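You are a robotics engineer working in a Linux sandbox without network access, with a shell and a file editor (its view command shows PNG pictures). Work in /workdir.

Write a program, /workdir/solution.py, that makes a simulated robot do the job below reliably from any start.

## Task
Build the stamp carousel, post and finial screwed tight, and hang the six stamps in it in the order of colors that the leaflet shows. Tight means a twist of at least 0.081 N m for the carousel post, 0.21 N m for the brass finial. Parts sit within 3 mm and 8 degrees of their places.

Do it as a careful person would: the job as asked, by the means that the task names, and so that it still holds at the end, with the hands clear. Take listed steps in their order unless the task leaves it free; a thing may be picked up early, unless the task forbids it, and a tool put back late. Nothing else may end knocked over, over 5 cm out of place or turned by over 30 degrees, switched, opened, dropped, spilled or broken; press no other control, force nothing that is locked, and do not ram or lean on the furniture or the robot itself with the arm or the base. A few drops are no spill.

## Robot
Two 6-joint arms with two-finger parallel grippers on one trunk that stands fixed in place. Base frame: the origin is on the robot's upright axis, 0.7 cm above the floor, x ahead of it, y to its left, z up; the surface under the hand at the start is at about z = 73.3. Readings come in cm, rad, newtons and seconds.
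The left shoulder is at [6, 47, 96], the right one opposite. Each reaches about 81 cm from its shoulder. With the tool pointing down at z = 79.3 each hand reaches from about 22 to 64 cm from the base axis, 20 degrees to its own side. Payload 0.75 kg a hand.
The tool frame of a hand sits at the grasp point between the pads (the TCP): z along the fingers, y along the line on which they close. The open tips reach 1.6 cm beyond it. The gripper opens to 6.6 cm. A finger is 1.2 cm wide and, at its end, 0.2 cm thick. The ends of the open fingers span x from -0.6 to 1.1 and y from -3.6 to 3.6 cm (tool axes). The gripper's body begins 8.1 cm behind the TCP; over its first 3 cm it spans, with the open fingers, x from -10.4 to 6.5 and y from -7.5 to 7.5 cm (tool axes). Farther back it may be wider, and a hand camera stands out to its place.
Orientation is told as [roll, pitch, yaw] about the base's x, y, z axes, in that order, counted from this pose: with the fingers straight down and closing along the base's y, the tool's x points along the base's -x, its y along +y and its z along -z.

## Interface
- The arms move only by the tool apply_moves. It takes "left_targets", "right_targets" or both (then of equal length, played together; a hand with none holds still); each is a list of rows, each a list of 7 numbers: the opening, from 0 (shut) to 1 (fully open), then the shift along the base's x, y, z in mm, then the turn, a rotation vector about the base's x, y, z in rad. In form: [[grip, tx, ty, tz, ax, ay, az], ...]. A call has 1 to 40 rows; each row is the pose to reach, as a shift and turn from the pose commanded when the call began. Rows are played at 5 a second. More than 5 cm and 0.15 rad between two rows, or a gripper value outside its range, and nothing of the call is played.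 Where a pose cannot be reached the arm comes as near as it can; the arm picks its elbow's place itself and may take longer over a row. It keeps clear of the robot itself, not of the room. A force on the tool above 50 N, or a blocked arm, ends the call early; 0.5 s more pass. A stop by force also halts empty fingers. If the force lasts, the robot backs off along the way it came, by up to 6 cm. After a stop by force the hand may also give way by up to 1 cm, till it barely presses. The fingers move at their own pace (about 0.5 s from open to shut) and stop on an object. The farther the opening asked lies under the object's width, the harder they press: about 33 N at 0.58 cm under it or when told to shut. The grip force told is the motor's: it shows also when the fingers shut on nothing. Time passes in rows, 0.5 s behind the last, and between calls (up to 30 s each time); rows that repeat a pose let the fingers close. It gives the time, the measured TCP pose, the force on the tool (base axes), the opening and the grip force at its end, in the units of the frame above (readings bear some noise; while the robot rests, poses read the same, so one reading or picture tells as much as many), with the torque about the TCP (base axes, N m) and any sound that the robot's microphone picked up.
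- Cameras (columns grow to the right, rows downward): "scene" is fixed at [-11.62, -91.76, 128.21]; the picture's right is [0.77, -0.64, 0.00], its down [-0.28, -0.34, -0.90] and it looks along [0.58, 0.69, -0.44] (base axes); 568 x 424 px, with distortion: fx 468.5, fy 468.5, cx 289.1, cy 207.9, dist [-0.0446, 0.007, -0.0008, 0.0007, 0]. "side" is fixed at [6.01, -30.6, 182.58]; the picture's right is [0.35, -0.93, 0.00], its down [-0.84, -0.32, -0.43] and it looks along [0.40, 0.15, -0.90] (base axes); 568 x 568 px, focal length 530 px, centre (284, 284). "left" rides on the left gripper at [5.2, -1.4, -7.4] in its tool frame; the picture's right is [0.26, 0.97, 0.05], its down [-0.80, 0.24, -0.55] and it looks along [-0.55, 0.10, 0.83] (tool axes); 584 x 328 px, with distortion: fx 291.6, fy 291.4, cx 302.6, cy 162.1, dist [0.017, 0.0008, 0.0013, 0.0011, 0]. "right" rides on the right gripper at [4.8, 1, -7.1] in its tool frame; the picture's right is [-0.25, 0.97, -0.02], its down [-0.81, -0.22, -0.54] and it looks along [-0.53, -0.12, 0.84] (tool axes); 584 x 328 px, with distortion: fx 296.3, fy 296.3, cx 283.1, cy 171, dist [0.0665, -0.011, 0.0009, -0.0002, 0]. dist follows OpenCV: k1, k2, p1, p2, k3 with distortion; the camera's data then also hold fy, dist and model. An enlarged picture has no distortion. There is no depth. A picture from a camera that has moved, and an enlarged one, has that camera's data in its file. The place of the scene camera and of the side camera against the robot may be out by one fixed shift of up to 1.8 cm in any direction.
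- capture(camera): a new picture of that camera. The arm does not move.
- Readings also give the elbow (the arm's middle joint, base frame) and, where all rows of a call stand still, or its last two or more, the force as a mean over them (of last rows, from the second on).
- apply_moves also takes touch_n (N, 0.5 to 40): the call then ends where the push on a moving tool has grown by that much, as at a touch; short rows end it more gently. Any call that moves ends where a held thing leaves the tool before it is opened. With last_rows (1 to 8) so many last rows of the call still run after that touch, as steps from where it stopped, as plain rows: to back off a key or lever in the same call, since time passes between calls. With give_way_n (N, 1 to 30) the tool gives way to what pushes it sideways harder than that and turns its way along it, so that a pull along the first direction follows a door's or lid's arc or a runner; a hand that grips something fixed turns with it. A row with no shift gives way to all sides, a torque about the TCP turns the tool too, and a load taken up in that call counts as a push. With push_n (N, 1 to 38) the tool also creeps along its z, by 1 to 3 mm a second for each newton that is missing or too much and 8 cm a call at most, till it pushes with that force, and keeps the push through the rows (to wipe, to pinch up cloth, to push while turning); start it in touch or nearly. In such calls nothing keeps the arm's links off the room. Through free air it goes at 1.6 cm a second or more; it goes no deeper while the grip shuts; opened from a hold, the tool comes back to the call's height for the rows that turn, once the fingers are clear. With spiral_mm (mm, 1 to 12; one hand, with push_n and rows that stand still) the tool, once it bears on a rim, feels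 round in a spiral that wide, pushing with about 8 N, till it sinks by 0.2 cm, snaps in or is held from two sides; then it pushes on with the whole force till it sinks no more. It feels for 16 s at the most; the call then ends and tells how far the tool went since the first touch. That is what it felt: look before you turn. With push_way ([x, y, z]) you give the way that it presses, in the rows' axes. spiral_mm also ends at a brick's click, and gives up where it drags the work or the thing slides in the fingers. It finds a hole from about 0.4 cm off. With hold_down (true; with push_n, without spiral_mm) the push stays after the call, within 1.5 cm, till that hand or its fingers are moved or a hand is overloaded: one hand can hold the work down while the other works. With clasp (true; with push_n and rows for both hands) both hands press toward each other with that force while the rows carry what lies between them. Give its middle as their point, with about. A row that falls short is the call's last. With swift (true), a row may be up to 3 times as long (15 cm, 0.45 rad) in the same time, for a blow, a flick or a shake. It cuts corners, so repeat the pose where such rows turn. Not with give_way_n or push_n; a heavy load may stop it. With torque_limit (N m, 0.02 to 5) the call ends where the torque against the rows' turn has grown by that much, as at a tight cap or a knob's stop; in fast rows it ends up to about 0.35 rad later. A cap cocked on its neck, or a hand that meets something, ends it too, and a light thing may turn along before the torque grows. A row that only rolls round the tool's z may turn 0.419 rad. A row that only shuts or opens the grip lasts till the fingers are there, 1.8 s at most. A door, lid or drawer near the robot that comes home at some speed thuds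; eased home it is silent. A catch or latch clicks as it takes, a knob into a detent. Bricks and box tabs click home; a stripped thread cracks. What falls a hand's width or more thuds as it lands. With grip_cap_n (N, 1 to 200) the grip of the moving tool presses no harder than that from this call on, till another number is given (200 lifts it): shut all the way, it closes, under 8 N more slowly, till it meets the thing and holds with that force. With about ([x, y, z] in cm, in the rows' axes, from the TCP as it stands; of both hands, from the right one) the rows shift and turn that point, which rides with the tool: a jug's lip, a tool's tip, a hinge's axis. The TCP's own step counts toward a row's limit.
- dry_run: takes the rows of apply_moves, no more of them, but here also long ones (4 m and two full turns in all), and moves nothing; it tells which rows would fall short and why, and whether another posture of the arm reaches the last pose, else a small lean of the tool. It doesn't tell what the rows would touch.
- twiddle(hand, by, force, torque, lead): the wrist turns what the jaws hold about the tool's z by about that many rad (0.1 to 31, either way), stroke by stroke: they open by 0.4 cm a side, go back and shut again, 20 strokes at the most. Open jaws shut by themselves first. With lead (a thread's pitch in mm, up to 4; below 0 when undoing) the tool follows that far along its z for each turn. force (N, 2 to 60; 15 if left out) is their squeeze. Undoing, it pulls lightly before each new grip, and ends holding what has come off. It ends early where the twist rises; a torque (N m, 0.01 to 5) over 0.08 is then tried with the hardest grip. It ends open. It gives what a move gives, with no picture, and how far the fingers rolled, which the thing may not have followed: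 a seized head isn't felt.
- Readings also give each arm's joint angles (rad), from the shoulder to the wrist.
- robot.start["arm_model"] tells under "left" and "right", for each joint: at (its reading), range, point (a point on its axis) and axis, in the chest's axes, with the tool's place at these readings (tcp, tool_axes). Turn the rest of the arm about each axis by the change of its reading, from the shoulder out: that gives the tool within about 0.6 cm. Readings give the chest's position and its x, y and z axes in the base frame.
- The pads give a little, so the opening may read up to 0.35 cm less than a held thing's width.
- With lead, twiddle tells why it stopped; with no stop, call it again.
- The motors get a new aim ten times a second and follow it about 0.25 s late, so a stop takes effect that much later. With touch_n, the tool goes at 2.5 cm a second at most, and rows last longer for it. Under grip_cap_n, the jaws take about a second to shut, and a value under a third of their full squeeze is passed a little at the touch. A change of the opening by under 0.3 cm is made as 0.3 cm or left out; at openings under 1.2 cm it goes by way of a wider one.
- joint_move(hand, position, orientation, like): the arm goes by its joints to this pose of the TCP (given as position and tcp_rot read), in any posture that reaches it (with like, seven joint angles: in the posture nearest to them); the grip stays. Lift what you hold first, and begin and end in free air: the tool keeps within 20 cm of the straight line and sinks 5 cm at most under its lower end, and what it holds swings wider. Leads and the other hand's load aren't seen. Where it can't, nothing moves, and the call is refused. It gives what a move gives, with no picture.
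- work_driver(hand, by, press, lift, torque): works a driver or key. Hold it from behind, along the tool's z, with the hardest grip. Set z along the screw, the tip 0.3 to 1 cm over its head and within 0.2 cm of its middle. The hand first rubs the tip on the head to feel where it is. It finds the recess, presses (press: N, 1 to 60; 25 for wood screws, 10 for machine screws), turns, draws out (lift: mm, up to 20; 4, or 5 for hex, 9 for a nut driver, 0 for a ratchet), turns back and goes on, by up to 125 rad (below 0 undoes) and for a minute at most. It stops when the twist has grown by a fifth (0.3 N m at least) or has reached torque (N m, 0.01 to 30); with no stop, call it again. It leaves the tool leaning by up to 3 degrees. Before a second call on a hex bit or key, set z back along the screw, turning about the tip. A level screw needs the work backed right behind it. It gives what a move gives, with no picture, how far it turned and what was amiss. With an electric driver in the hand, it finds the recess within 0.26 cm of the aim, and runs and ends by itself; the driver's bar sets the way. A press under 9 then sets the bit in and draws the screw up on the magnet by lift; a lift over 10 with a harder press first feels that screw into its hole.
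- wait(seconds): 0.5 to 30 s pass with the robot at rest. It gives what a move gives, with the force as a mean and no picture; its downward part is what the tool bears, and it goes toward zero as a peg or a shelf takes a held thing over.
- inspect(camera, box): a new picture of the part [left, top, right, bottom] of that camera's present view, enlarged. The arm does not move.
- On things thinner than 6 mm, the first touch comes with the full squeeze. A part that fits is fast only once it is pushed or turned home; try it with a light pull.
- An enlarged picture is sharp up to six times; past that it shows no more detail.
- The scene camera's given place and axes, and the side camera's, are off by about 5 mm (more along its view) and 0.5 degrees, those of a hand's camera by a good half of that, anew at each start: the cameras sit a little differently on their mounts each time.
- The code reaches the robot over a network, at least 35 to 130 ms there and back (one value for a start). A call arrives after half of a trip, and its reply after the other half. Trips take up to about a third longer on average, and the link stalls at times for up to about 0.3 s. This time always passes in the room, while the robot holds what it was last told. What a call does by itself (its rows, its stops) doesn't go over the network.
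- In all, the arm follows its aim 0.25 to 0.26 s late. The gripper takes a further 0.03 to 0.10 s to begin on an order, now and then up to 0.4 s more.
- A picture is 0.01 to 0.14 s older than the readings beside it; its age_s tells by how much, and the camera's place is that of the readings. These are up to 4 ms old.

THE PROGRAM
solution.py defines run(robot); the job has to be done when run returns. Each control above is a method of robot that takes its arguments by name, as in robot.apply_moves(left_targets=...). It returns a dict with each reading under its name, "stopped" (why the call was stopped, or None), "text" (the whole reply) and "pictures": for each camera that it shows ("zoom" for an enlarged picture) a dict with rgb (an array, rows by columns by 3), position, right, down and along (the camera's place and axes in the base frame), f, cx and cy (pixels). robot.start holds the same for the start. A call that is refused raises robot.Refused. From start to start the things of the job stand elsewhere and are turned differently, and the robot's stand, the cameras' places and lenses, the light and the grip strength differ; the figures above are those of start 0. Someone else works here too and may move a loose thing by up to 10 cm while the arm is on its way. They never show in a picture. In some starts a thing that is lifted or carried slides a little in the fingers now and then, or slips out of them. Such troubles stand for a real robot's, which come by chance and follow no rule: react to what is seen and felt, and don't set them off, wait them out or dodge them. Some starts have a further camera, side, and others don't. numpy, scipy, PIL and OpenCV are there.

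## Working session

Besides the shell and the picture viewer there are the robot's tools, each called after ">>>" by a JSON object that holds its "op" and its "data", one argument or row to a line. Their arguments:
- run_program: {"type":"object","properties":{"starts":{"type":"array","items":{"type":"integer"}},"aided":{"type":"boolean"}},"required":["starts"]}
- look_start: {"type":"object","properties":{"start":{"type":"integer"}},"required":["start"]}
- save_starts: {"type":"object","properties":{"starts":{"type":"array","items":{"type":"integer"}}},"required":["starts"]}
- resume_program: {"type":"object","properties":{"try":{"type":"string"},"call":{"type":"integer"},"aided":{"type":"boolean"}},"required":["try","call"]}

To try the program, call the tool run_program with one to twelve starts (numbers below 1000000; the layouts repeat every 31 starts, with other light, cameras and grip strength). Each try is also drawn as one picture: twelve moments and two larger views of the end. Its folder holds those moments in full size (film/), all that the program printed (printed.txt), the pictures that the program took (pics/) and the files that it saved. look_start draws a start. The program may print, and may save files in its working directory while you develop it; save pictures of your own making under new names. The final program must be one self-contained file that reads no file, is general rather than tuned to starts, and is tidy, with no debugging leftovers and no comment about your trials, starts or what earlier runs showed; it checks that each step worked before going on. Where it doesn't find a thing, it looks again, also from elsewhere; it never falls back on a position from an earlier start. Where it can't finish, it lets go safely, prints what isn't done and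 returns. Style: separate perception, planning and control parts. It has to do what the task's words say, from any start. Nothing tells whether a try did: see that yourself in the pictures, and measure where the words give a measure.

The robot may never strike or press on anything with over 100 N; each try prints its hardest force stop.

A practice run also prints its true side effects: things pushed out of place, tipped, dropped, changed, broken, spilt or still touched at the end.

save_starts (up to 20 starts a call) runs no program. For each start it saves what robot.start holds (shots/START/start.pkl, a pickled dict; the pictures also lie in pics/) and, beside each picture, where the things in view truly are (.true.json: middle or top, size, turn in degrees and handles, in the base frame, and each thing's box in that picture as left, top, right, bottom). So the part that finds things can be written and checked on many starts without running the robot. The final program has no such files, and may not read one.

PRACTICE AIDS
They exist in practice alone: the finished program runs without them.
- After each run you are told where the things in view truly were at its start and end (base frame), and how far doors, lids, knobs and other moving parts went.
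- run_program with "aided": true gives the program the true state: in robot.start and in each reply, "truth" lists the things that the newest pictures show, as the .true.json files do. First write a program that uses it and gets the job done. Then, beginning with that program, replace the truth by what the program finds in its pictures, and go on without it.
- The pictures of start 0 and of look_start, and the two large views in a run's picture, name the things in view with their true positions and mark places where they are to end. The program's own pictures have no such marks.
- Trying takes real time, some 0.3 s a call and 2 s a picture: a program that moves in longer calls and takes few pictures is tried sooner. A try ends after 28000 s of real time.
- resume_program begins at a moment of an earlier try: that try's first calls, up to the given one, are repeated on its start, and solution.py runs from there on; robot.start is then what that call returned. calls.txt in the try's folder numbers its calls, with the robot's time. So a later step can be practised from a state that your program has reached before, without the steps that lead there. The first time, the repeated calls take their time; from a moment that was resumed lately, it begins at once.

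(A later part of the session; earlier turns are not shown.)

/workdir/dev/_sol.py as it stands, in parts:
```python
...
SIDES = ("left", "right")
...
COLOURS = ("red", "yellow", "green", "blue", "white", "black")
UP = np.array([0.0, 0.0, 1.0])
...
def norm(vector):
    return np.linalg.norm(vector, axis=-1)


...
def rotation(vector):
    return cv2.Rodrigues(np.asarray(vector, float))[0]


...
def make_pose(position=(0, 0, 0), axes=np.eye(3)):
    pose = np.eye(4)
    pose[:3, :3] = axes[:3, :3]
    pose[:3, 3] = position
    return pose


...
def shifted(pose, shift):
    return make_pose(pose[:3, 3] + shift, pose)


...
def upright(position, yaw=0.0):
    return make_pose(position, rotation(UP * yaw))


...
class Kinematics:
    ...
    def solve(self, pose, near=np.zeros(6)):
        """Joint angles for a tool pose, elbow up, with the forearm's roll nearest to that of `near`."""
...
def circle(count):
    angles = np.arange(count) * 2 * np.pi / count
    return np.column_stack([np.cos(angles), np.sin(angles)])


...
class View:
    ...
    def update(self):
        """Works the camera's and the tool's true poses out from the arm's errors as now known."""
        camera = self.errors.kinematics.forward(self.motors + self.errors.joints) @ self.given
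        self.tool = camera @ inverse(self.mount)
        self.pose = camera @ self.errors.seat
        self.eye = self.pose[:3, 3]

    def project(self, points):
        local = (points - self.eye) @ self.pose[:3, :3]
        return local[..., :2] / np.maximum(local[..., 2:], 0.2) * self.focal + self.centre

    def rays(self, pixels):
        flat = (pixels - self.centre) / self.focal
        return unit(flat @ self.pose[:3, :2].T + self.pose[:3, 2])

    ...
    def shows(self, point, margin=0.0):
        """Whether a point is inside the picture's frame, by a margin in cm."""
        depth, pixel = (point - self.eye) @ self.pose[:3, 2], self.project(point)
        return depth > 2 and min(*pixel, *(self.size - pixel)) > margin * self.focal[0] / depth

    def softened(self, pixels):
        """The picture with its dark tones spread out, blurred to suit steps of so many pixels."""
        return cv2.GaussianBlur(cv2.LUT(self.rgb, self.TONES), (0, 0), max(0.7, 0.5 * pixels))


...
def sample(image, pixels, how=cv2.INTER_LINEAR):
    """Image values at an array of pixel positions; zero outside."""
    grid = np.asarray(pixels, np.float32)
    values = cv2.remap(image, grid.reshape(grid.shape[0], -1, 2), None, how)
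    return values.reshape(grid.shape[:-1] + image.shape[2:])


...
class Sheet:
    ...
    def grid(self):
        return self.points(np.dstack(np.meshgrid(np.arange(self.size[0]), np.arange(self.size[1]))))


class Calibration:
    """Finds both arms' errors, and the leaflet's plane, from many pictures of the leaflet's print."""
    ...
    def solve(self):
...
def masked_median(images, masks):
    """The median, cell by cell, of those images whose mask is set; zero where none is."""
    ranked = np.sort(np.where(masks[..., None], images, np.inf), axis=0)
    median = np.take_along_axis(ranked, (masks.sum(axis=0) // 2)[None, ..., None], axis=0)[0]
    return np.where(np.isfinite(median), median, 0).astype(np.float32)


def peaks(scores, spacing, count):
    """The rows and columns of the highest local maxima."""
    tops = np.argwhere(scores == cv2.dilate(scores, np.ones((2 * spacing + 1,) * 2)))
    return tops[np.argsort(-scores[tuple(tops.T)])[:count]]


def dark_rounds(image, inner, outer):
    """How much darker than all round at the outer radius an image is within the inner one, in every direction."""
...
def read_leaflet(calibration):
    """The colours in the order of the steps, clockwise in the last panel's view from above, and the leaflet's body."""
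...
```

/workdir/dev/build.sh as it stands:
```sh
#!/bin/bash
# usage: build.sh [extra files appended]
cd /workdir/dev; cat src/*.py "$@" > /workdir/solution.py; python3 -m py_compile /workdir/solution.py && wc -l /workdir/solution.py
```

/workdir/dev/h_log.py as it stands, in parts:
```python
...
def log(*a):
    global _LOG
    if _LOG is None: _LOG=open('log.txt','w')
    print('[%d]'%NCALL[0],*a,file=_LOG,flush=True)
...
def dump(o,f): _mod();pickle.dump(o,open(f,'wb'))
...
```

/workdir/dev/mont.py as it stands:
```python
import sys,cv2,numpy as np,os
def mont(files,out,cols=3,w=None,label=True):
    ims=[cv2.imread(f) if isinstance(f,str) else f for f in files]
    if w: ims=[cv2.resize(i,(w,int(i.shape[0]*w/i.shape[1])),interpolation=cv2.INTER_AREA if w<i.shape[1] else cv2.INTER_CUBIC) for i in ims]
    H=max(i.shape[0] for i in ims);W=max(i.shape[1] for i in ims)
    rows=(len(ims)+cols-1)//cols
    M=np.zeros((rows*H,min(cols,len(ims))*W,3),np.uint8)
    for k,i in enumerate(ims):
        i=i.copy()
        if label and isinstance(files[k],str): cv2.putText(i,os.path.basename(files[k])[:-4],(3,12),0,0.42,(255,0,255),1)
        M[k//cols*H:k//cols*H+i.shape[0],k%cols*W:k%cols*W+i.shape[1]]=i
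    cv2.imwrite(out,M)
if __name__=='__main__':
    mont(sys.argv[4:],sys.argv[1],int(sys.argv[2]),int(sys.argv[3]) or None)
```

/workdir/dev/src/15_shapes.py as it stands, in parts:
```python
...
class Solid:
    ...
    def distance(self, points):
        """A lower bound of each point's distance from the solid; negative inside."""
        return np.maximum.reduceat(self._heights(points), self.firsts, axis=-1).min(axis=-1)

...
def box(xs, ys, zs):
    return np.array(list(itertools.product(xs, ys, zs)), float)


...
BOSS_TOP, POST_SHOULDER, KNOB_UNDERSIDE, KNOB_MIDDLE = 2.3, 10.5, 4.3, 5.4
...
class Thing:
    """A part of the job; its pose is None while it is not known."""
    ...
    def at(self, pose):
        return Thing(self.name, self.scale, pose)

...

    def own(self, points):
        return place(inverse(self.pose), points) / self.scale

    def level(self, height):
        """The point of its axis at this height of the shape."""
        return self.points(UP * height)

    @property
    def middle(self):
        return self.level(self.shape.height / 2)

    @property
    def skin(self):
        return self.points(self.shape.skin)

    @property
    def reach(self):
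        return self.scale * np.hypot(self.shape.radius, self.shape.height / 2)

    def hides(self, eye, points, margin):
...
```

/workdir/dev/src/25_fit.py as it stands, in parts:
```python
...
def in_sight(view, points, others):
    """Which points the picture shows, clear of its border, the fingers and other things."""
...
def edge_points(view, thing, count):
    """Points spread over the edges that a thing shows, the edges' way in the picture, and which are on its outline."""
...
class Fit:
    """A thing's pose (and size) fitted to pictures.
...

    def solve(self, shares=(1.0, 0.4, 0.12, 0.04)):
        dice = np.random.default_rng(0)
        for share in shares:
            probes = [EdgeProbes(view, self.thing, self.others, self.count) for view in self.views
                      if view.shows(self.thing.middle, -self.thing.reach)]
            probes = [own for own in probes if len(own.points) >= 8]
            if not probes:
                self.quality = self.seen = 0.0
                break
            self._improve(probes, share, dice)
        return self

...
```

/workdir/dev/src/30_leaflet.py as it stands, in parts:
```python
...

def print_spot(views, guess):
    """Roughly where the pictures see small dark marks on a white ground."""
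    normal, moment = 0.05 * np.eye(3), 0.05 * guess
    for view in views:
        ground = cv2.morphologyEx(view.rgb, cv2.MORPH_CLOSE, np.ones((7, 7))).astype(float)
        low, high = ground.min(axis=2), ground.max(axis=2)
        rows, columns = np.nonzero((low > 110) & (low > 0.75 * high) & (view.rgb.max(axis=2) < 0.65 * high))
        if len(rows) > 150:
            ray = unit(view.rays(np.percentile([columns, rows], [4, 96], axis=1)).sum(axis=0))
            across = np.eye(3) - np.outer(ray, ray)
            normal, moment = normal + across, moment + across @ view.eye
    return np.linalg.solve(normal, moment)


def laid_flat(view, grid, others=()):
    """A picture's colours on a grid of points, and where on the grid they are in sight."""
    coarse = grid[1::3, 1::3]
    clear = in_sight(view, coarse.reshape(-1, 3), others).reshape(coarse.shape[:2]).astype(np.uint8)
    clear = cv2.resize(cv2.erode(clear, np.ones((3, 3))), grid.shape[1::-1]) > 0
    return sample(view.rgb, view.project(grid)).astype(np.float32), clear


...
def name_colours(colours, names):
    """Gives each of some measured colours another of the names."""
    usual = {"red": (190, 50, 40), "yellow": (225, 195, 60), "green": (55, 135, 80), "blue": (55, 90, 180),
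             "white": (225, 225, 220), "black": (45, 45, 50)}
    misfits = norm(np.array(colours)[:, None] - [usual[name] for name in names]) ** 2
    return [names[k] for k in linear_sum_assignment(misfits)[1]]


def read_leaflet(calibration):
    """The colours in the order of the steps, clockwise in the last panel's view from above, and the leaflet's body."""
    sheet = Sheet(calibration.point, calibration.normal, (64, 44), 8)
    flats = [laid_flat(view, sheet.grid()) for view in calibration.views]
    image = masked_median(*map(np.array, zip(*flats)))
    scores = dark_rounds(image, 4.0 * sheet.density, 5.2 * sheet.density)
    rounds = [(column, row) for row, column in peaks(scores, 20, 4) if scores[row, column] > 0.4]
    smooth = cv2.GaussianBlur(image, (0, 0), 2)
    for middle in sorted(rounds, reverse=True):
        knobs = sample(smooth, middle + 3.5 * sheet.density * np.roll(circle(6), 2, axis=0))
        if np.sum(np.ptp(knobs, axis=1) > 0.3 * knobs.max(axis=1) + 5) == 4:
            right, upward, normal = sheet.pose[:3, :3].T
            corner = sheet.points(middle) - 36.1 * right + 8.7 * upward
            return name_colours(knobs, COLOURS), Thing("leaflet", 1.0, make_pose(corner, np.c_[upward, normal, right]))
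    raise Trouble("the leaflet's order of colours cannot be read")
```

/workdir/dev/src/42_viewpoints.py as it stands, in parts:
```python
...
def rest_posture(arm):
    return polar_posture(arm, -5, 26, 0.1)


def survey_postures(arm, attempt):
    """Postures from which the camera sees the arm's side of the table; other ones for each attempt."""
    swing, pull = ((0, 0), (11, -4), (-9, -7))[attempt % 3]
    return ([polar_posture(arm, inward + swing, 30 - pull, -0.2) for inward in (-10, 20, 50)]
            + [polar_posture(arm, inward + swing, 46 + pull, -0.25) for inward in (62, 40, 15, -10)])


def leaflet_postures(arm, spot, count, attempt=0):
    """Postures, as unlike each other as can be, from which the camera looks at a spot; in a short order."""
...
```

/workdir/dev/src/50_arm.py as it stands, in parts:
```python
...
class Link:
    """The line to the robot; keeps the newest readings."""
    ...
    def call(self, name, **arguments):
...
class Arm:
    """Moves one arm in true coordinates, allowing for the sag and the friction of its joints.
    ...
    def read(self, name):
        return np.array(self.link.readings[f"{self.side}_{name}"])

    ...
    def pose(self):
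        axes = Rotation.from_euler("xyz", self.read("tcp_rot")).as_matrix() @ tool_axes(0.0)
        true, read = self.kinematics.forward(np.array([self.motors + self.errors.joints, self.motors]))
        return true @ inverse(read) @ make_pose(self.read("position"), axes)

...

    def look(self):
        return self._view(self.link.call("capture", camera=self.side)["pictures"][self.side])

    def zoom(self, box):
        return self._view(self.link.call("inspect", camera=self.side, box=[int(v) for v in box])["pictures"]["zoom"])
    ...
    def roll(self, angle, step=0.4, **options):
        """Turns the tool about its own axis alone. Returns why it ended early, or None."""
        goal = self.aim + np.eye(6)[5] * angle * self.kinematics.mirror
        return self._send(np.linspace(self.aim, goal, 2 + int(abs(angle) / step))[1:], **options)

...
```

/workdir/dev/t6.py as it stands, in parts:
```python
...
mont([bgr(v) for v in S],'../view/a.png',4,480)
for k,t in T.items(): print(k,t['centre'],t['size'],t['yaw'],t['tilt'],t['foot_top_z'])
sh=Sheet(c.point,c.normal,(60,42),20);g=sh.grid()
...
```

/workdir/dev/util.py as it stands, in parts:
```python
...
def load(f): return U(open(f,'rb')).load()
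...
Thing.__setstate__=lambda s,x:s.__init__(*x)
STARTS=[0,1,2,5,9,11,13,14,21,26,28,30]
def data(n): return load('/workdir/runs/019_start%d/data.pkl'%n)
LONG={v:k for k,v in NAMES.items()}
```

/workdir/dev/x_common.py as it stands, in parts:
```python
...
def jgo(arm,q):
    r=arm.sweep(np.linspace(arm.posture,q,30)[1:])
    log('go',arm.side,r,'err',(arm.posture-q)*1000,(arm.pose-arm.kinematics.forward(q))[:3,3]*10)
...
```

```bash
cd /workdir/dev && python3 - <<'E'
p='src/50_arm.py';s=open(p).read()
s=s.replace('''    def look(self):
''','''    def look(self):
        """A picture, taken once the arm has come to rest."""
        self.link.call("wait", seconds=0.5)
''')
open(p,'w').write(s)
p='src/30_leaflet.py';s=open(p).read()
a=s.index('def print_spot');b=s.index('def laid_flat')
s=s[:a]+s[b:]
s=s.replace("    smooth = cv2.GaussianBlur(image, (0, 0), 2)\n","    smooth = cv2.GaussianBlur(image, (0, 0), 1.5)\n")
s=s.replace('''        knobs = sample(smooth, middle + 3.5 * sheet.density * np.roll(circle(6), 2, axis=0))
        if np.sum(np.ptp(knobs, axis=1) > 0.3 * knobs.max(axis=1) + 5) == 4:
''','''        paper = np.median(sample(smooth, middle + 5.0 * sheet.density * circle(24)), axis=0)
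        knobs = sample(smooth, middle + 3.5 * sheet.density * np.roll(circle(6), 2, axis=0)) * 255 / (paper + 1)
        order = name_colours(knobs, COLOURS)
        if norm(knobs - [USUAL_COLOURS[name] for name in order]).max() < 80:
''')
s=s.replace("return name_colours(knobs, COLOURS), Thing","return order, Thing")
s=s.replace('''    usual = {"red": (190, 50, 40), "yellow": (225, 195, 60), "green": (55, 135, 80), "blue": (55, 90, 180),
             "white": (225, 225, 220), "black": (45, 45, 50)}
''','').replace("[usual[name]","[USUAL_COLOURS[name]")
s=s.replace('''def laid_flat''','''USUAL_COLOURS = {"red": (180, 55, 50), "yellow": (220, 190, 70), "green": (60, 125, 80), "blue": (55, 85, 160),
                 "white": (230, 230, 225), "black": (48, 48, 52)}


def laid_flat''')
s=s.replace("8.7 * upward","8.1 * upward")
open(p,'w').write(s)
p='src/42_viewpoints.py';s=open(p).read()
s=s.replace("(-10, 20, 50)","(-2, 26, 54)").replace("(62, 40, 15, -10)","(60, 40, 20, 0)")
open(p,'w').write(s)
E
cat > x7.py <<'E'
def main(robot):
    link=Link(robot);arms=[Arm(link,s) for s in SIDES];TRUTH.update({t['name']:t for t in robot.start['truth']})
    for a in arms:
        jgo(a,a.kinematics.solve(shifted(a.pose,UP*(106-a.pose[2,3]))));jgo(a,rest_posture(a))
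    def tour(a,Q):
        V=[]
        for q in Q: jgo(a,q);V.append(a.look())
        return V
    V=[];S=[]
    for a in arms:
        V+=tour(a,leaflet_postures(a,np.array([69,-5,87.]),10));S+=tour(a,survey_postures(a,0));jgo(a,rest_posture(a))
    t=time.process_time();c=Calibration(V,[a.errors for a in arms]).solve()
    log('cal',c.misfit,c.point,np.degrees(np.arccos(c.normal[2])),time.process_time()-t,TRUTH['carousel leaflet']['centre'])
    for v in S: v.update()
    c.grey=None;dump((c,S,TRUTH,arms),'data.pkl');VIEWS.clear()
E
cat > x0.py <<'E'
def run(robot):
    try: main(robot)
    except Exception: log(traceback.format_exc());print('ERR')
    dump(VIEWS,'views.pkl');dump(({a:b for a,b in robot.start.items() if a!='pictures'},CALLS),'calls.pkl')
E
./build.sh h_log.py x_common.py x7.py x0.py
```

```text
1200 /workdir/solution.py
```

>>> {"op": "run_program", "data": {
  "starts": [0,2,5,9,11,13,14,18,21,23,26,29],
  "aided": true
}}

```text
start 0: the program ran to its end; ended at 157 s after 108 calls; force stops 0; side effects: none; picture: runs/020_start0/film.png
truly, at the start (base frame, cm): carousel foot middle [41.5, -10.5, 74.8], turned -56.0 degrees; stamp holder disc middle [53.7, -54.1, 74.7], turned -151.0 degrees; red office stamp middle [44.6, 0.2, 74.4], turned 147.0 degrees; yellow office stamp middle [51.4, 17.4, 74.4], turned 93.0 degrees; green office stamp middle [54.3, 22.9, 76.6], turned -153.0 degrees; blue office stamp middle [53.2, 29.7, 76.6], turned 101.0 degrees; white office stamp middle [41.7, 15.1, 77.2], turned 178.0 degrees; black office stamp middle [31.6, 7.0, 77.2], turned 109.0 degrees; carousel post middle [37.3, -43.5, 80.2], turned -133.0 degrees; brass finial middle [28.4, -44.3, 74.2], turned 45.0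 degrees; stamp board middle [36.3, 14.6, 73.6], turned -79.0 degrees; carousel leaflet middle [65.5, -14.5, 86.5], turned -87.0 degrees; carousel board middle [46.8, -51.5, 74.0], turned -94.0 degrees
truly, at the end (base frame, cm): carousel foot middle [41.5, -10.5, 74.8], turned -56.0 degrees; stamp holder disc middle [53.7, -54.1, 74.7], turned -151.0 degrees; red office stamp middle [44.6, 0.2, 74.4], turned 147.0 degrees; yellow office stamp middle [51.4, 17.4, 74.4], turned 93.0 degrees; green office stamp middle [54.3, 22.9, 76.6], turned -153.0 degrees; blue office stamp middle [53.2, 29.7, 76.6], turned 101.0 degrees; white office stamp middle [41.7, 15.1, 77.2], turned 178.0 degrees; black office stamp middle [31.6, 7.0, 77.2], turned 109.0 degrees; carousel post middle [37.3, -43.5, 80.2], turned -133.0 degrees; brass finial middle [28.4, -44.3, 74.2], turned 45.0 degrees; carousel board middle [46.8, -51.5, 74.0], turned -94.0 degrees

start 2: the program ran to its end; ended at 166 s after 108 calls; force stops 0; side effects: none; picture: runs/020_start2/film.png
truly, at the start (base frame, cm): carousel foot middle [45.2, -9.0, 75.2], turned -59.0 degrees; stamp holder disc middle [54.8, -46.7, 75.1], turned 25.0 degrees; red office stamp middle [59.3, 23.6, 77.6], turned -28.0 degrees; yellow office stamp middle [35.7, 15.8, 74.9], turned -101.0 degrees; green office stamp middle [54.4, 24.8, 77.6], turned 67.0 degrees; blue office stamp middle [55.8, 11.0, 77.6], turned -28.0 degrees; white office stamp middle [52.3, 34.8, 77.0], turned 143.0 degrees; black office stamp middle [33.0, 13.6, 77.0], turned 13.0 degrees; carousel post middle [36.5, -37.3, 80.4], turned 108.0 degrees; brass finial middle [58.8, -34.8, 74.7], turned -19.0 degrees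; stamp board middle [50.1, 18.0, 74.0], turned -88.0 degrees
truly, at the end (base frame, cm): carousel foot middle [45.2, -9.0, 75.2], turned -59.0 degrees; stamp holder disc middle [54.8, -46.7, 75.1], turned 25.0 degrees; red office stamp middle [59.3, 23.6, 77.6], turned -28.0 degrees; yellow office stamp middle [35.7, 15.8, 74.9], turned -101.0 degrees; green office stamp middle [54.4, 24.8, 77.6], turned 67.0 degrees; blue office stamp middle [55.8, 11.0, 77.6], turned -28.0 degrees; white office stamp middle [52.3, 34.8, 77.0], turned 143.0 degrees; black office stamp middle [33.0, 13.6, 77.0], turned 13.0 degrees; carousel post middle [36.5, -37.3, 80.4], turned 108.0 degrees; brass finial middle [58.8, -34.8, 74.7], turned -19.0 degrees; carousel board middle [42.5, -44.1, 74.5], turned -83.0 degrees

start 5: the program ran to its end; ended at 162 s after 108 calls; force stops 0; side effects: none; picture: runs/020_start5/film.png
truly, at the start (base frame, cm): carousel foot middle [47.0, -15.5, 76.4], turned 84.0 degrees; stamp holder disc middle [55.7, -47.9, 76.2], turned 174.0 degrees; red office stamp middle [56.0, 7.5, 78.2], turned -15.0 degrees; yellow office stamp middle [32.9, 8.4, 78.8], turned -173.0 degrees; green office stamp middle [45.7, 9.6, 78.8], turned 113.0 degrees; blue office stamp middle [28.1, 22.4, 76.0], turned -83.0 degrees; white office stamp middle [44.7, 15.0, 78.8], turned -136.0 degrees; black office stamp middle [41.4, -2.6, 76.0], turned -8.0 degrees; carousel post middle [39.0, -37.0, 82.0], turned 51.0 degrees; brass finial middle [43.0, -35.1, 76.4], turned -43.0 degrees; stamp board middle [42.8, 12.7, 75.1], turned -91.0 degrees; carousel board middle [47.6, -44.5, 75.5], turned -84.0 degrees
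truly, at the end (base frame, cm): carousel foot middle [47.0, -15.5, 76.4], turned 84.0 degrees; stamp holder disc middle [55.7, -47.9, 76.2], turned 174.0 degrees; red office stamp middle [56.0, 7.5, 78.2], turned -15.0 degrees; yellow office stamp middle [32.9, 8.4, 78.8], turned -173.0 degrees; green office stamp middle [45.7, 9.6, 78.8], turned 113.0 degrees; blue office stamp middle [28.1, 22.4, 76.0], turned -83.0 degrees; white office stamp middle [44.7, 15.0, 78.8], turned -136.0 degrees; black office stamp middle [41.4, -2.6, 76.0], turned -8.0 degrees; carousel post middle [39.0, -37.0, 82.0], turned 51.0 degrees; brass finial middle [43.0, -35.1, 76.4], turned -43.0 degrees; carousel board middle [47.6, -44.5, 75.5], turned -84.0 degrees

start 9: the program ran to its end; ended at 157 s after 108 calls; force stops 0; side effects: none; picture: runs/020_start9/film.png
truly, at the start (base frame, cm): carousel foot middle [39.7, -8.8, 76.1], turned -50.0 degrees; stamp holder disc middle [51.0, -30.7, 75.8], turned 33.0 degrees; white office stamp middle [42.4, 11.6, 78.0], turned -162.0 degrees; yellow office stamp middle [53.4, 14.5, 78.6], turned 19.0 degrees; green office stamp middle [34.2, 13.1, 78.0], turned -145.0 degrees; blue office stamp middle [37.7, 21.6, 78.0], turned 118.0 degrees; red office stamp middle [69.1, 27.9, 75.7], turned 136.0 degrees; black office stamp middle [60.3, 25.5, 78.6], turned 113.0 degrees; carousel post middle [38.1, -35.4, 81.9], turned 62.0 degrees; brass finial middle [48.1, -48.1, 76.1], turned 104.0 degrees
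truly, at the end (base frame, cm): carousel foot middle [39.7, -8.8, 76.1], turned -50.0 degrees; stamp holder disc middle [51.0, -30.7, 75.8], turned 33.0 degrees; white office stamp middle [42.4, 11.6, 78.0], turned -162.0 degrees; yellow office stamp middle [53.4, 14.5, 78.6], turned 19.0 degrees; green office stamp middle [34.2, 13.1, 78.0], turned -145.0 degrees; blue office stamp middle [37.7, 21.6, 78.0], turned 118.0 degrees; red office stamp middle [69.1, 27.9, 75.7], turned 136.0 degrees; black office stamp middle [60.3, 25.5, 78.6], turned 113.0 degrees; carousel post middle [38.1, -35.4, 81.9], turned 62.0 degrees; brass finial middle [48.1, -48.1, 76.1], turned 104.0 degrees; carousel board middle [43.2, -45.7, 75.2], turned -96.0 degrees

start 11: the program ran to its end; ended at 170 s after 108 calls; force stops 0; side effects: none; picture: runs/020_start11/film.png
truly, at the start (base frame, cm): carousel foot middle [52.4, -10.7, 75.3], turned 10.0 degrees; stamp holder disc middle [58.9, -28.1, 75.1], turned 19.0 degrees; red office stamp middle [47.2, 36.5, 77.0], turned -25.0 degrees; yellow office stamp middle [33.6, 13.9, 77.0], turned 124.0 degrees; green office stamp middle [63.3, 15.7, 77.0], turned 73.0 degrees; blue office stamp middle [42.5, 6.2, 74.9], turned 11.0 degrees; white office stamp middle [62.7, 32.5, 77.0], turned 178.0 degrees; black office stamp middle [32.9, 25.6, 77.0], turned 61.0 degrees; carousel post middle [47.4, -26.7, 80.4], turned -142.0 degrees; brass finial middle [45.1, -52.0, 74.7], turned 77.0 degrees; stamp board middle [48.3, 22.3, 74.1], turned -86.0 degrees; carousel board middle [55.3, -35.4, 74.5], turned -81.0 degrees
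truly, at the end (base frame, cm): carousel foot middle [52.4, -10.7, 75.3], turned 10.0 degrees; stamp holder disc middle [58.9, -28.1, 75.1], turned 19.0 degrees; red office stamp middle [47.2, 36.5, 77.0], turned -25.0 degrees; yellow office stamp middle [33.6, 13.9, 77.0], turned 124.0 degrees; green office stamp middle [63.3, 15.7, 77.0], turned 73.0 degrees; blue office stamp middle [42.5, 6.2, 74.9], turned 11.0 degrees; white office stamp middle [62.7, 32.5, 77.0], turned 178.0 degrees; black office stamp middle [32.9, 25.6, 77.0], turned 61.0 degrees; carousel post middle [47.4, -26.7, 80.4], turned -142.0 degrees; brass finial middle [45.1, -52.0, 74.7], turned 77.0 degrees; carousel board middle [55.3, -35.4, 74.5], turned -81.0 degrees; stamp board middle [48.3, 22.3, 74.1], turned -86.0 degrees

start 13: the program ran to its end; ended at 167 s after 108 calls; force stops 0; side effects: none; picture: runs/020_start13/film.png
truly, at the start (base frame, cm): carousel foot middle [51.8, -6.4, 76.4], turned 20.0 degrees; stamp holder disc middle [55.0, -34.2, 76.2], turned -84.0 degrees; red office stamp middle [34.1, 27.7, 78.1], turned -74.0 degrees; yellow office stamp middle [58.8, 16.3, 78.7], turned 84.0 degrees; green office stamp middle [33.2, 18.7, 78.1], turned -82.0 degrees; blue office stamp middle [53.9, 28.6, 78.7], turned -121.0 degrees; white office stamp middle [34.8, 5.2, 78.1], turned -57.0 degrees; black office stamp middle [61.4, 32.1, 78.1], turned -9.0 degrees; carousel post middle [35.2, -34.9, 81.5], turned -180.0 degrees; brass finial middle [39.1, -49.4, 76.4], turned 122.0 degrees; stamp board middle [51.3, 17.0, 75.2], turned -94.0 degrees
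truly, at the end (base frame, cm): carousel foot middle [51.8, -6.4, 76.4], turned 20.0 degrees; stamp holder disc middle [55.0, -34.2, 76.2], turned -84.0 degrees; red office stamp middle [34.1, 27.7, 78.1], turned -74.0 degrees; yellow office stamp middle [58.8, 16.3, 78.7], turned 84.0 degrees; green office stamp middle [33.2, 18.7, 78.1], turned -82.0 degrees; blue office stamp middle [53.9, 28.6, 78.7], turned -121.0 degrees; white office stamp middle [34.8, 5.2, 78.1], turned -57.0 degrees; black office stamp middle [61.4, 32.1, 78.1], turned -9.0 degrees; carousel post middle [35.2, -34.9, 81.5], turned -180.0 degrees; brass finial middle [39.1, -49.4, 76.4], turned 122.0 degrees; carousel board middle [45.8, -40.5, 75.6], turned -76.0 degrees

start 14: the program ran to its end; ended at 178 s after 109 calls; force stops 0; side effects: none; picture: runs/020_start14/film.png
truly, at the start (base frame, cm): carousel foot middle [43.9, -3.1, 75.5], turned 140.0 degrees; stamp holder disc middle [50.5, -51.8, 75.3], turned -122.0 degrees; red office stamp middle [53.9, 10.3, 77.4], turned 173.0 degrees; yellow office stamp middle [31.2, 36.1, 77.4], turned 75.0 degrees; green office stamp middle [52.2, 38.7, 78.0], turned 14.0 degrees; blue office stamp middle [31.5, 24.8, 77.4], turned -82.0 degrees; white office stamp middle [59.3, 30.8, 78.0], turned -116.0 degrees; black office stamp middle [44.8, 12.0, 77.4], turned 3.0 degrees; carousel post middle [36.2, -30.6, 81.2], turned -138.0 degrees; brass finial middle [39.0, -26.1, 75.2], turned 173.0 degrees; stamp board middle [48.8, 30.0, 74.1], turned -101.0 degrees; carousel board middle [44.6, -39.8, 74.6], turned -83.0 degrees; carousel leaflet middle [75.7, -4.4, 87.1], turned -88.0 degrees
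truly, at the end (base frame, cm): carousel foot middle [43.9, -3.1, 75.5], turned 140.0 degrees; stamp holder disc middle [50.5, -51.8, 75.3], turned -122.0 degrees; red office stamp middle [53.9, 10.3, 77.4], turned 173.0 degrees; yellow office stamp middle [31.2, 36.1, 77.4], turned 75.0 degrees; green office stamp middle [52.2, 38.7, 78.0], turned 14.0 degrees; blue office stamp middle [31.5, 24.8, 77.4], turned -82.0 degrees; white office stamp middle [59.3, 30.8, 78.0], turned -116.0 degrees; black office stamp middle [44.8, 12.0, 77.4], turned 3.0 degrees; carousel post middle [36.2, -30.6, 81.2], turned -138.0 degrees; brass finial middle [39.0, -26.1, 75.2], turned 173.0 degrees; carousel board middle [44.6, -39.8, 74.6], turned -83.0 degrees; stamp board middle [48.8, 30.0, 74.1], turned -101.0 degrees

start 18: the program ran to its end; ended at 162 s after 108 calls; force stops 0; side effects: none; picture: runs/020_start18/film.png
truly, at the start (base frame, cm): carousel foot middle [39.6, 2.3, 76.2], turned 152.0 degrees; stamp holder disc middle [49.4, -18.7, 76.1], turned 122.0 degrees; white office stamp middle [52.8, 31.8, 78.5], turned -4.0 degrees; yellow office stamp middle [45.7, 45.3, 78.5], turned 36.0 degrees; green office stamp middle [33.3, 44.2, 78.5], turned -87.0 degrees; blue office stamp middle [34.5, 33.1, 78.5], turned -142.0 degrees; red office stamp middle [58.9, 40.8, 77.9], turned -82.0 degrees; black office stamp middle [60.8, 22.9, 77.9], turned 159.0 degrees; carousel post middle [37.5, -32.5, 81.4], turned -4.0 degrees; brass finial middle [47.7, -43.4, 76.2], turned 142.0 degrees; stamp board middle [44.1, 36.0, 75.0], turned -93.0 degrees; carousel board middle [50.6, -32.2, 75.4], turned -41.0 degrees; carousel leaflet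 middle [78.1, 10.9, 88.0], turned -84.0 degrees
truly, at the end (base frame, cm): carousel foot middle [39.6, 2.3, 76.2], turned 152.0 degrees; stamp holder disc middle [49.4, -18.7, 76.1], turned 122.0 degrees; white office stamp middle [52.8, 31.8, 78.5], turned -4.0 degrees; yellow office stamp middle [45.7, 45.3, 78.5], turned 36.0 degrees; green office stamp middle [33.3, 44.2, 78.5], turned -87.0 degrees; blue office stamp middle [34.5, 33.1, 78.5], turned -142.0 degrees; red office stamp middle [58.9, 40.8, 77.9], turned -82.0 degrees; black office stamp middle [60.8, 22.9, 77.9], turned 159.0 degrees; carousel post middle [37.5, -32.5, 81.4], turned -4.0 degrees; brass finial middle [47.7, -43.4, 76.2], turned 142.0 degrees; stamp board middle [44.1, 36.0, 75.0], turned -93.0 degrees; carousel board middle [50.6, -32.2, 75.4], turned -41.0 degrees

start 21: the program ran to its end; ended at 162 s after 108 calls; force stops 0; side effects: none; picture: runs/020_start21/film.png
truly, at the start (base frame, cm): carousel foot middle [45.5, -6.7, 75.1], turned 129.0 degrees; stamp holder disc middle [33.2, -42.6, 74.9], turned -74.0 degrees; red office stamp middle [30.1, 33.8, 74.7], turned -133.0 degrees; yellow office stamp middle [31.5, 13.0, 76.9], turned 105.0 degrees; green office stamp middle [48.8, 10.7, 76.9], turned 80.0 degrees; blue office stamp middle [48.7, 31.3, 77.4], turned -122.0 degrees; white office stamp middle [36.7, 13.4, 74.7], turned 122.0 degrees; black office stamp middle [37.3, 28.5, 77.4], turned -13.0 degrees; carousel post middle [39.8, -25.3, 80.4], turned -3.0 degrees; brass finial middle [44.8, -28.9, 75.1], turned -77.0 degrees; carousel board middle [43.1, -36.1, 74.3], turned -110.0 degrees; stamp board middle [44.4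, 27.4, 73.8], turned -101.0 degrees; carousel leaflet middle [71.8, -15.1, 86.8], turned -96.0 degrees
truly, at the end (base frame, cm): carousel foot middle [45.5, -6.7, 75.1], turned 129.0 degrees; stamp holder disc middle [33.2, -42.6, 74.9], turned -74.0 degrees; red office stamp middle [30.1, 33.8, 74.7], turned -133.0 degrees; yellow office stamp middle [31.5, 13.0, 76.9], turned 105.0 degrees; green office stamp middle [48.8, 10.7, 76.9], turned 80.0 degrees; blue office stamp middle [48.7, 31.3, 77.4], turned -122.0 degrees; white office stamp middle [36.7, 13.4, 74.7], turned 122.0 degrees; black office stamp middle [37.3, 28.5, 77.4], turned -13.0 degrees; carousel post middle [39.8, -25.3, 80.4], turned -3.0 degrees; brass finial middle [44.8, -28.9, 75.1], turned -77.0 degrees; carousel board middle [43.1, -36.1, 74.3], turned -110.0 degrees; stamp board middle [44.4, 27.4, 73.8], turned -101.0 degrees

start 23: the program ran to its end; ended at 163 s after 108 calls; force stops 0; side effects: none; picture: runs/020_start23/film.png
truly, at the start (base frame, cm): carousel foot middle [52.6, -2.7, 75.1], turned -118.0 degrees; stamp holder disc middle [67.0, -38.0, 74.9], turned -25.0 degrees; red office stamp middle [40.7, 21.7, 76.9], turned -107.0 degrees; yellow office stamp middle [55.5, 42.0, 77.5], turned 161.0 degrees; green office stamp middle [53.4, 15.7, 76.9], turned -102.0 degrees; blue office stamp middle [46.2, 41.5, 77.5], turned -124.0 degrees; white office stamp middle [54.0, 24.1, 77.5], turned -52.0 degrees; black office stamp middle [62.7, 40.8, 77.5], turned -70.0 degrees; carousel post middle [50.0, -25.1, 80.5], turned -73.0 degrees; brass finial middle [69.6, -22.1, 75.1], turned 19.0 degrees; stamp board middle [56.6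, 30.9, 73.8], turned -85.0 degrees; carousel board middle [58.6, -31.3, 74.3], turned -89.0 degrees
truly, at the end (base frame, cm): carousel foot middle [52.6, -2.7, 75.1], turned -118.0 degrees; stamp holder disc middle [67.0, -38.0, 74.9], turned -25.0 degrees; red office stamp middle [40.7, 21.7, 76.9], turned -107.0 degrees; yellow office stamp middle [55.5, 42.0, 77.5], turned 161.0 degrees; green office stamp middle [53.4, 15.7, 76.9], turned -102.0 degrees; blue office stamp middle [46.2, 41.5, 77.5], turned -124.0 degrees; white office stamp middle [54.0, 24.1, 77.5], turned -52.0 degrees; black office stamp middle [62.7, 40.8, 77.5], turned -70.0 degrees; carousel post middle [50.0, -25.1, 80.5], turned -73.0 degrees; brass finial middle [69.6, -22.1, 75.1], turned 19.0 degrees; stamp board middle [56.6, 30.9, 73.8], turned -85.0 degrees; carousel board middle [58.6, -31.3, 74.3], turned -89.0 degrees
ERR

start 26: the program ran to its end; ended at 171 s after 108 calls; force stops 0; side effects: none; picture: runs/020_start26/film.png
truly, at the start (base frame, cm): carousel foot middle [51.8, -23.3, 74.9], turned 119.0 degrees; stamp holder disc middle [59.9, -59.5, 74.8], turned -146.0 degrees; red office stamp middle [36.7, 7.8, 77.2], turned 120.0 degrees; yellow office stamp middle [47.7, 4.9, 77.2], turned -103.0 degrees; green office stamp middle [55.9, 24.2, 76.7], turned -94.0 degrees; blue office stamp middle [43.2, 22.4, 77.2], turned -170.0 degrees; white office stamp middle [27.1, 23.9, 76.7], turned 95.0 degrees; black office stamp middle [52.5, 4.9, 77.2], turned 153.0 degrees; carousel post middle [42.6, -43.5, 80.2], turned -27.0 degrees; brass finial middle [32.3, -42.6, 74.3], turned 80.0 degrees; stamp board middle [43.0,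 15.2, 73.7], turned -86.0 degrees; carousel leaflet middle [74.6, -17.2, 86.6], turned -87.0 degrees; carousel board middle [49.9, -50.1, 74.1], turned -91.0 degrees
truly, at the end (base frame, cm): carousel foot middle [51.8, -23.3, 74.9], turned 119.0 degrees; stamp holder disc middle [59.9, -59.5, 74.8], turned -146.0 degrees; red office stamp middle [36.7, 7.8, 77.2], turned 120.0 degrees; yellow office stamp middle [47.7, 4.9, 77.2], turned -103.0 degrees; green office stamp middle [55.9, 24.2, 76.7], turned -94.0 degrees; blue office stamp middle [43.2, 22.4, 77.2], turned -170.0 degrees; white office stamp middle [27.1, 23.9, 76.7], turned 95.0 degrees; black office stamp middle [52.5, 4.9, 77.2], turned 153.0 degrees; carousel post middle [42.6, -43.5, 80.2], turned -27.0 degrees; brass finial middle [32.3, -42.6, 74.3], turned 80.0 degrees; carousel board middle [49.9, -50.1, 74.1], turned -91.0 degrees

start 29: the program ran to its end; ended at 168 s after 108 calls; force stops 0; side effects: none; picture: runs/020_start29/film.png
truly, at the start (base frame, cm): carousel foot middle [40.2, -6.2, 75.5], turned 174.0 degrees; stamp holder disc middle [45.7, -31.9, 75.2], turned -127.0 degrees; white office stamp middle [32.9, 30.0, 77.8], turned -52.0 degrees; yellow office stamp middle [27.8, 20.4, 77.8], turned -147.0 degrees; green office stamp middle [29.2, 6.4, 77.2], turned -72.0 degrees; blue office stamp middle [26.8, 30.7, 77.8], turned -68.0 degrees; red office stamp middle [40.0, 9.9, 77.8], turned 6.0 degrees; black office stamp middle [19.5, 18.6, 77.2], turned -145.0 degrees; carousel post middle [37.3, -38.4, 80.5], turned -105.0 degrees; brass finial middle [32.1, -54.3, 75.5], turned 109.0 degrees; carousel leaflet middle [63.5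, -7.3, 87.3], turned -86.0 degrees; stamp board middle [36.5, 20.9, 74.3], turned -88.0 degrees; carousel board middle [42.3, -47.0, 74.7], turned -87.0 degrees
truly, at the end (base frame, cm): carousel foot middle [40.2, -6.2, 75.5], turned 174.0 degrees; stamp holder disc middle [45.7, -31.9, 75.2], turned -127.0 degrees; white office stamp middle [32.9, 30.0, 77.8], turned -52.0 degrees; yellow office stamp middle [27.8, 20.4, 77.8], turned -147.0 degrees; green office stamp middle [29.2, 6.4, 77.2], turned -72.0 degrees; blue office stamp middle [26.8, 30.7, 77.8], turned -68.0 degrees; red office stamp middle [40.0, 9.9, 77.8], turned 6.0 degrees; black office stamp middle [19.5, 18.6, 77.2], turned -145.0 degrees; carousel post middle [37.3, -38.4, 80.5], turned -105.0 degrees; brass finial middle [32.1, -54.3, 75.5], turned 109.0 degrees; carousel board middle [42.3, -47.0, 74.7], turned -87.0 degrees; stamp board middle [36.5, 20.9, 74.3], turned -88.0 degrees
```

```bash
cd /workdir; grep -H 'cal ' runs/020*/log.txt
```

```text
runs/020_start0/log.txt:[108] cal 0.1794044875782487 [ 61.58 -11.35  84.26] 59.74528271119165 5.156865999 [65.5, -14.5, 86.5]
runs/020_start11/log.txt:[108] cal 0.19893256537386053 [75.27 -2.05 85.07] 60.15118445171246 5.293702131 [79.1, -4.5, 87.1]
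runs/020_start13/log.txt:[108] cal 0.1752839640422682 [72.78 -1.74 86.51] 59.86208886778117 5.270542137 [76.1, -4.3, 88.1]
runs/020_start14/log.txt:[109] cal 0.16775174354485423 [72.41 -1.35 85.32] 59.754489323982 4.898410442 [75.7, -4.4, 87.1]
runs/020_start18/log.txt:[108] cal 0.20241128796335217 [74.11 12.7  87.31] 60.43063720260311 5.401422197 [78.1, 10.9, 88.0]
runs/020_start2/log.txt:[108] cal 0.13149251054873268 [71.42 -9.92 85.51] 60.157045755359846 5.35198604 [74.6, -11.6, 87.0]
runs/020_start21/log.txt:[108] cal 0.18281356968164214 [ 68.51 -13.81  85.44] 60.00366615843371 4.295677833 [71.8, -15.1, 86.8]
runs/020_start26/log.txt:[108] cal 0.18548400393380318 [ 70.57 -15.05  84.78] 59.99475276591051 5.197176407 [74.6, -17.2, 86.6]
runs/020_start29/log.txt:[108] cal 0.13922812952609764 [60.32 -5.02 85.42] 59.78487900922821 5.2097881 [63.5, -7.3, 87.3]
runs/020_start5/log.txt:[108] cal 0.1622008094947664 [ 69.59 -16.02  86.55] 60.28706779567361 4.993769637 [73.2, -19.2, 88.0]
runs/020_start9/log.txt:[108] cal 0.16188191138296992 [ 71.85 -13.72  86.61] 60.088784223699534 4.820259747 [74.4, -18.0, 87.7]
```

```bash
cd /workdir/dev; tail -4 ../runs/020_start23/log.txt
cat > src/35_scene.py <<'E'
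# ======================================================================================
# Perception: finding the parts on the table
# ======================================================================================

class Search:
    """Seeks shapes on the table by how well their outlines run along edges in several pictures."""

    CORNER, STEP, TILE, TILES = np.array([10.0, -75.0]), 0.3, 32, (8, 14)

    def __init__(self, views, table, known):
        self.views, self.table, self.known = views, table, list(known)
        self.fields = [self._edge_field(view) for view in views]
        cells = np.moveaxis(np.indices(np.array(self.TILES) * self.TILE), 0, 2)
        self.grid = np.dstack([self.CORNER + self.STEP * cells, np.full(cells.shape[:2], table)])

    @staticmethod
    def _edge_field(view):
        """Each pixel's edge as a vector of twice its angle, of length 1 for a clear edge; and a weight."""
        image = view.softened(2.0)
        dx, dy = cv2.Sobel(image, -1, 1, 0, scale=1 / 8), cv2.Sobel(image, -1, 0, 1, scale=1 / 8)
        xx, xy, yy = (cv2.GaussianBlur(np.sum(product, axis=2), (0, 0), 0.8) for product in (dx * dx, dx * dy, dy * dy))
        power = xx + yy + 6.0 ** 2
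        return np.dstack([yy - xx, -2 * xy, power]) / power[..., None]

    def _open_fields(self):
        """The edge fields without the fingers and the things that are known."""
        fields = []
        for view, field in zip(self.views, self.fields):
            pixels = np.dstack(np.meshgrid(*(np.arange(1.5, size, 4) for size in view.size)))
            clear = in_sight(view, view.eye + 80 * view.rays(pixels.reshape(-1, 2)), self.known)
            clear = cv2.erode(clear.reshape(pixels.shape[:2]).astype(np.float32), np.ones((3, 3)))
            fields.append(field * cv2.resize(clear, tuple(view.size))[..., None])
        return fields

    def spots_like(self, template, count):
        """The points of the table where a thing, posed about the origin, best matches the pictures."""
        sums, fields = np.zeros(self.grid.shape[:2] + (2,), np.float32), self._open_fields()
        for i, j in np.ndindex(self.TILES):
            tile = np.s_[i * self.TILE:(i + 1) * self.TILE, j * self.TILE:(j + 1) * self.TILE]
            middle = self.grid[tile].mean(axis=(0, 1))
            thing, shifts = template.at(shifted(template.pose, middle)), (self.grid[tile] - middle).reshape(-1, 3)
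            for view, field in zip(self.views, fields):
                if view.shows(thing.middle, -5) and norm(middle - view.eye) < 62:
                    points, along, outline = edge_points(view, thing, 30)
                    (x, y), values = along[outline].T, sample(field, view.project(points[outline, None] + shifts))
                    match = (x * x - y * y) @ values[..., 0] + 2 * x * y @ values[..., 1]
                    sums[tile] += np.column_stack([match, values[..., 2].sum(axis=0)]).reshape(self.TILE, -1, 2) / len(x)
        scores = sums[..., 0] / (sums[..., 1] + 0.8)
        return [self.grid[i, j] for i, j in peaks(scores, 6, count) if scores[i, j] > 0.15]

    def flats(self, height):
        """The pictures laid on a level plane, and where on it they show anything."""
        return map(np.array, zip(*[laid_flat(view, self.grid + height * UP, self.known) for view in self.views]))

    def dark_spots(self, count):
        images, masks = self.flats(0.7)
        image = np.where(masks.any(axis=0)[..., None], masked_median(images, masks), np.float32(90))
        return [self.grid[i, j] for i, j in peaks(dark_rounds(image, 4.4 / self.STEP, 7.8 / self.STEP), 20, count)]

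    def bare_table(self):
        """Points of the table's green top, and how far from each it is bare all round."""
        images, masks = self.flats(0.0)
        red, green, blue = np.moveaxis(images, 3, 0)
        votes = np.sum(masks * np.where((green > 1.13 * red) & (green > 0.85 * blue), 1.0, -1.0), axis=0)
        bare = cv2.medianBlur((votes > 0).astype(np.uint8), 5)
        for thing in self.known:
            if thing.kind == "foot":
                bare[norm(self.grid - thing.level(0)) < thing.shape.radius * thing.scale + 1.2] = 1
        room = cv2.distanceTransform(np.pad(bare, 1), cv2.DIST_L2, 5)[1:-1, 1:-1] * self.STEP
        return self.grid[::4, ::4].reshape(-1, 3), room[::4, ::4].ravel()

    def best_fit(self, thing, spot, poses, spread):
        """The best fit of a thing that has one of some poses about a spot."""
        fits = [Fit(thing.at(shifted(pose, spot)), self.views, spread, self.known, count=70).solve((1.0,))
                for pose in poses]
        fits = [fit.solve((0.5, 0.15, 0.05)) for fit in sorted(fits, key=lambda fit: -fit.evidence)[:2]]
        return max(fits, key=lambda fit: fit.evidence)

    def accept(self, fits, count, least=0.45):
        """The things of the best fits that are good enough and do not overlap; they count as known from now on."""
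        found = []
        for fit in sorted(fits, key=lambda fit: -fit.evidence):
            if len(found) < count and fit.evidence > least and not any(map(fit.thing.overlaps, self.known)):
                found.append(fit.thing)
                self.known.append(fit.thing)
        return found


def yawed(pose, count, period=2 * np.pi):
    return [upright(np.zeros(3), k * period / count) @ pose for k in range(count)]


def lying(scale, height, radius, tilt=np.pi / 2):
    """The pose of a thing on its side with the point of its axis at this height over the origin."""
    pose = make_pose(axes=rotation([tilt, 0, 0]))
    return shifted(pose, scale * (radius * UP - height * pose[:3, 2]))


def knob_colour(stamp, views, others):
    points = stamp.points(box((-0.4, 0.4), (-0.4, 0.4), (KNOB_MIDDLE - 0.4, KNOB_MIDDLE + 0.4)))
    return np.median(np.vstack([sample(view.rgb, view.project(points))[in_sight(view, points, others)]
                                for view in views]), axis=0)


E
python3 - <<'E'
p='src/25_fit.py';s=open(p).read()
s=s.replace('''    def solve(self, shares=(1.0''','''    @property
    def evidence(self):
        return self.quality * self.seen / (self.seen + 0.4)

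    def solve(self, shares=(1.0''')
open(p,'w').write(s)
p='src/15_shapes.py';s=open(p).read()
s=s.rstrip()+'''

    def overlaps(self, other):
        return min(a.shape.solid.distance(a.own(np.vstack([b.skin, b.middle]))).min()
                   for a, b in ((self, other), (other, self))) < -0.35


'''
open(p,'w').write(s)
p='util.py';s=open(p).read()
s=s.replace("STARTS=[0,1,2,5,9,11,13,14,21,26,28,30]","STARTS=[0,2,5,9,11,13,14,18,21,23,26,29]").replace("019_start","020_start")
s+='''
def truthpose(T,n):
    t=T[LONG[n]];return np.array(t['centre'])
'''
open(p,'w').write(s)
E
cat > t9.py <<'E'
from util import *
d='/workdir/runs/020_start23/';V=load(d+'views.pkl');st,calls=load(d+'calls.pkl')
T={t['name']:t for t in st['truth']};[T.update({t['name']:t for t in x[3].get('truth',[])}) for x in calls]
c=Calibration(V[:10]+V[17:27],[V[0].errors,V[17].errors]).solve();print(c.misfit,c.point);S=V[10:17]+V[27:]
for v in S: v.update()
pickle.dump((c,S,T,None),open(d+'data.pkl','wb'))
E
python3 t9.py
cat > t10.py <<'E'
from util import *
cv2.setNumThreads(1)
for n in list(map(int,sys.argv[1:])) or STARTS:
    c,S,T,A=data(n);t0=time.time();o,L=read_leaflet(c);table=L.skin[:,2].min();tz=T['carousel foot']['foot_top_z'][0]
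    def near(t,kind):
        ns=[k for k in LONG if Thing(k).kind==kind];k=min(ns,key=lambda k:norm(truthpose(T,k)-t.middle));return k,t.middle-truthpose(T,k)
    def rep(label,fits):
        global t0
        print('  %s %.1fs'%(label,time.time()-t0),' | '.join(('%s %.2f/%.1f %s'%(near(f.thing,f.thing.kind)[0][:3],f.quality,f.seen,(near(f.thing,f.thing.kind)[1]*10).astype(int))) if norm(near(f.thing,f.thing.kind)[1])<1.5 else 'X %.2f/%.1f'%(f.quality,f.seen) for f in fits));t0=time.time();return fits
    s=Search(S,table,[L]);sp=s.dark_spots(3)
    foot=s.accept(rep('foot',[s.best_fit(Thing('foot'),p,[np.eye(4)],[.8,.8,.6,1e-4,1e-4,1e-4,.05]) for p in sp]),1)[0]
    k=foot.scale;s=Search(S,foot.pose[2,3],[L,foot])
    disc=s.accept(rep('disc',[s.best_fit(Thing('disc',k),p*[1,1,0]+UP*(s.table+.4),yawed(np.eye(4),4,np.pi/3),[.8,.8,.4,.04,.04,.15,.01]) for p in sp]),1)[0]
    print(n,''.join(x[0]+x[-1]+' ' for x in o),'table %.2f %.2f scale %.3f %.3f true %.3f'%(table-tz,s.table-tz,k,disc.scale,(T['carousel foot']['size'][0]+T['carousel post']['size'][2])/25.3))
    st=s.accept(rep('stand',[s.best_fit(Thing('red',k),p+.3*UP,yawed(np.eye(4),4,np.pi),[.3,.3,.4,.01,.01,.35,1e-4]) for p in s.spots_like(Thing('knob',k,make_pose(.3*UP)),8)]),6)
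    s.accept(rep('post',[s.best_fit(Thing('post',k),p+.4*UP,[np.eye(4)],[.3,.3,.4,.01,.01,1e-4,1e-4]) for p in s.spots_like(Thing('post',k,make_pose(.4*UP)),3)]),1)
    sp=s.spots_like(Thing('finial',k,make_pose(.4*UP)),5)
    if len(st)<6: st+=s.accept(rep('lie',[s.best_fit(Thing('red',k),p+.2*UP,yawed(lying(k,KNOB_MIDDLE,1.25,1.52),12),[.4,.4,.3,.04,.04,.25,1e-4]) for p in sp]),6-len(st))
    s.accept(rep('fin',[s.best_fit(Thing('finial',k),p+.4*UP,[np.eye(4)],[.3,.3,.4,.1,.1,1e-4,1e-4]) for p in sp]),1)
    C=[knob_colour(t,S,[x for x in s.known if x is not t]) for t in st];print('  ',[(near(t,'stamp')[0],x.astype(int).tolist()) for t,x in zip(st,C)],name_colours(C,COLOURS)==[near(t,'stamp')[0] for t in st])
E
python3 t10.py 0 9
```

```text
    log('cal',c.misfit,c.point,np.degrees(np.arccos(c.normal[2])),time.process_time()-t,TRUTH['carousel leaflet']['centre'])
                                                                                        ~~~~~^^^^^^^^^^^^^^^^^^^^
KeyError: 'carousel leaflet'

0.20732990497913928 [84.02  1.94 86.  ]
  foot 1.6s X 0.60/3.9 | foo 0.85/5.9 [-2 -1 -1] | X 0.10/5.5
  disc 0.7s dis 0.86/3.9 [-4  0 -2] | X 0.43/3.1 | X 0.14/5.0
0 gn yw rd bk we be  table -0.22 -0.19 scale 0.995 0.998 true 1.000
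  stand 1.8s bla 0.54/5.4 [-2 -1 -4] | whi 0.46/6.2 [-3 -1 -3] | blu 0.62/4.9 [-2 -1 -3] | gre 0.61/4.8 [-3 -1 -3] | X 0.18/1.6 | X 0.27/2.0 | X 0.32/2.5 | X 0.40/1.8
  post 1.2s pos 0.64/3.0 [-3 -1 -1] | X 0.18/0.9 | X 0.32/0.7
  lie 2.2s red 0.55/6.0 [-3 -1 -3] | X 0.25/0.6 | yel 0.69/6.4 [-2 -1 -3] | X 0.18/2.2 | X 0.17/3.3
  fin 0.3s X 0.54/3.1 | fin 0.74/1.2 [-4  0  1] | X 0.42/2.2 | X 0.26/3.5 | X 0.21/1.9
   [('blue', [70, 105, 159]), ('green', [88, 140, 98]), ('black', [64, 61, 64]), ('yellow', [225, 188, 79]), ('red', [193, 75, 79])] True
  foot 1.5s X 0.44/5.5 | foo 0.82/5.2 [0 3 2] | X 0.19/2.3
  disc 0.6s dis 0.76/5.4 [2 5 1] | X 0.46/2.4 | X 0.15/2.0
9 gn yw we bk rd be  table 0.27 0.32 scale 1.066 1.073 true 1.071
  stand 1.8s whi 0.60/5.9 [0 4 0] | yel 0.53/4.2 [-1  5  0] | bla 0.49/3.2 [-1  5 -1] | blu 0.51/5.5 [-1  4  0] | gre 0.61/5.0 [-1  3  0] | X 0.16/2.8 | X 0.25/1.0 | X 0.07/4.8
  post 1.3s pos 0.60/3.0 [3 4 1] | X 0.34/0.8 | X 0.15/1.8
  lie 2.3s X 0.17/5.1 | X 0.27/3.0 | red 0.62/3.0 [-1  6 -1] | X 0.09/5.1 | X 0.11/2.9
  fin 0.3s fin 0.84/5.4 [4 4 2] | X 0.32/3.3 | X 0.41/1.8 | X 0.42/2.8 | X 0.22/4.9
   [('green', [86, 148, 110]), ('white', [251, 254, 253]), ('yellow', [240, 227, 87]), ('blue', [92, 135, 214]), ('red', [187, 81, 61])] True
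```

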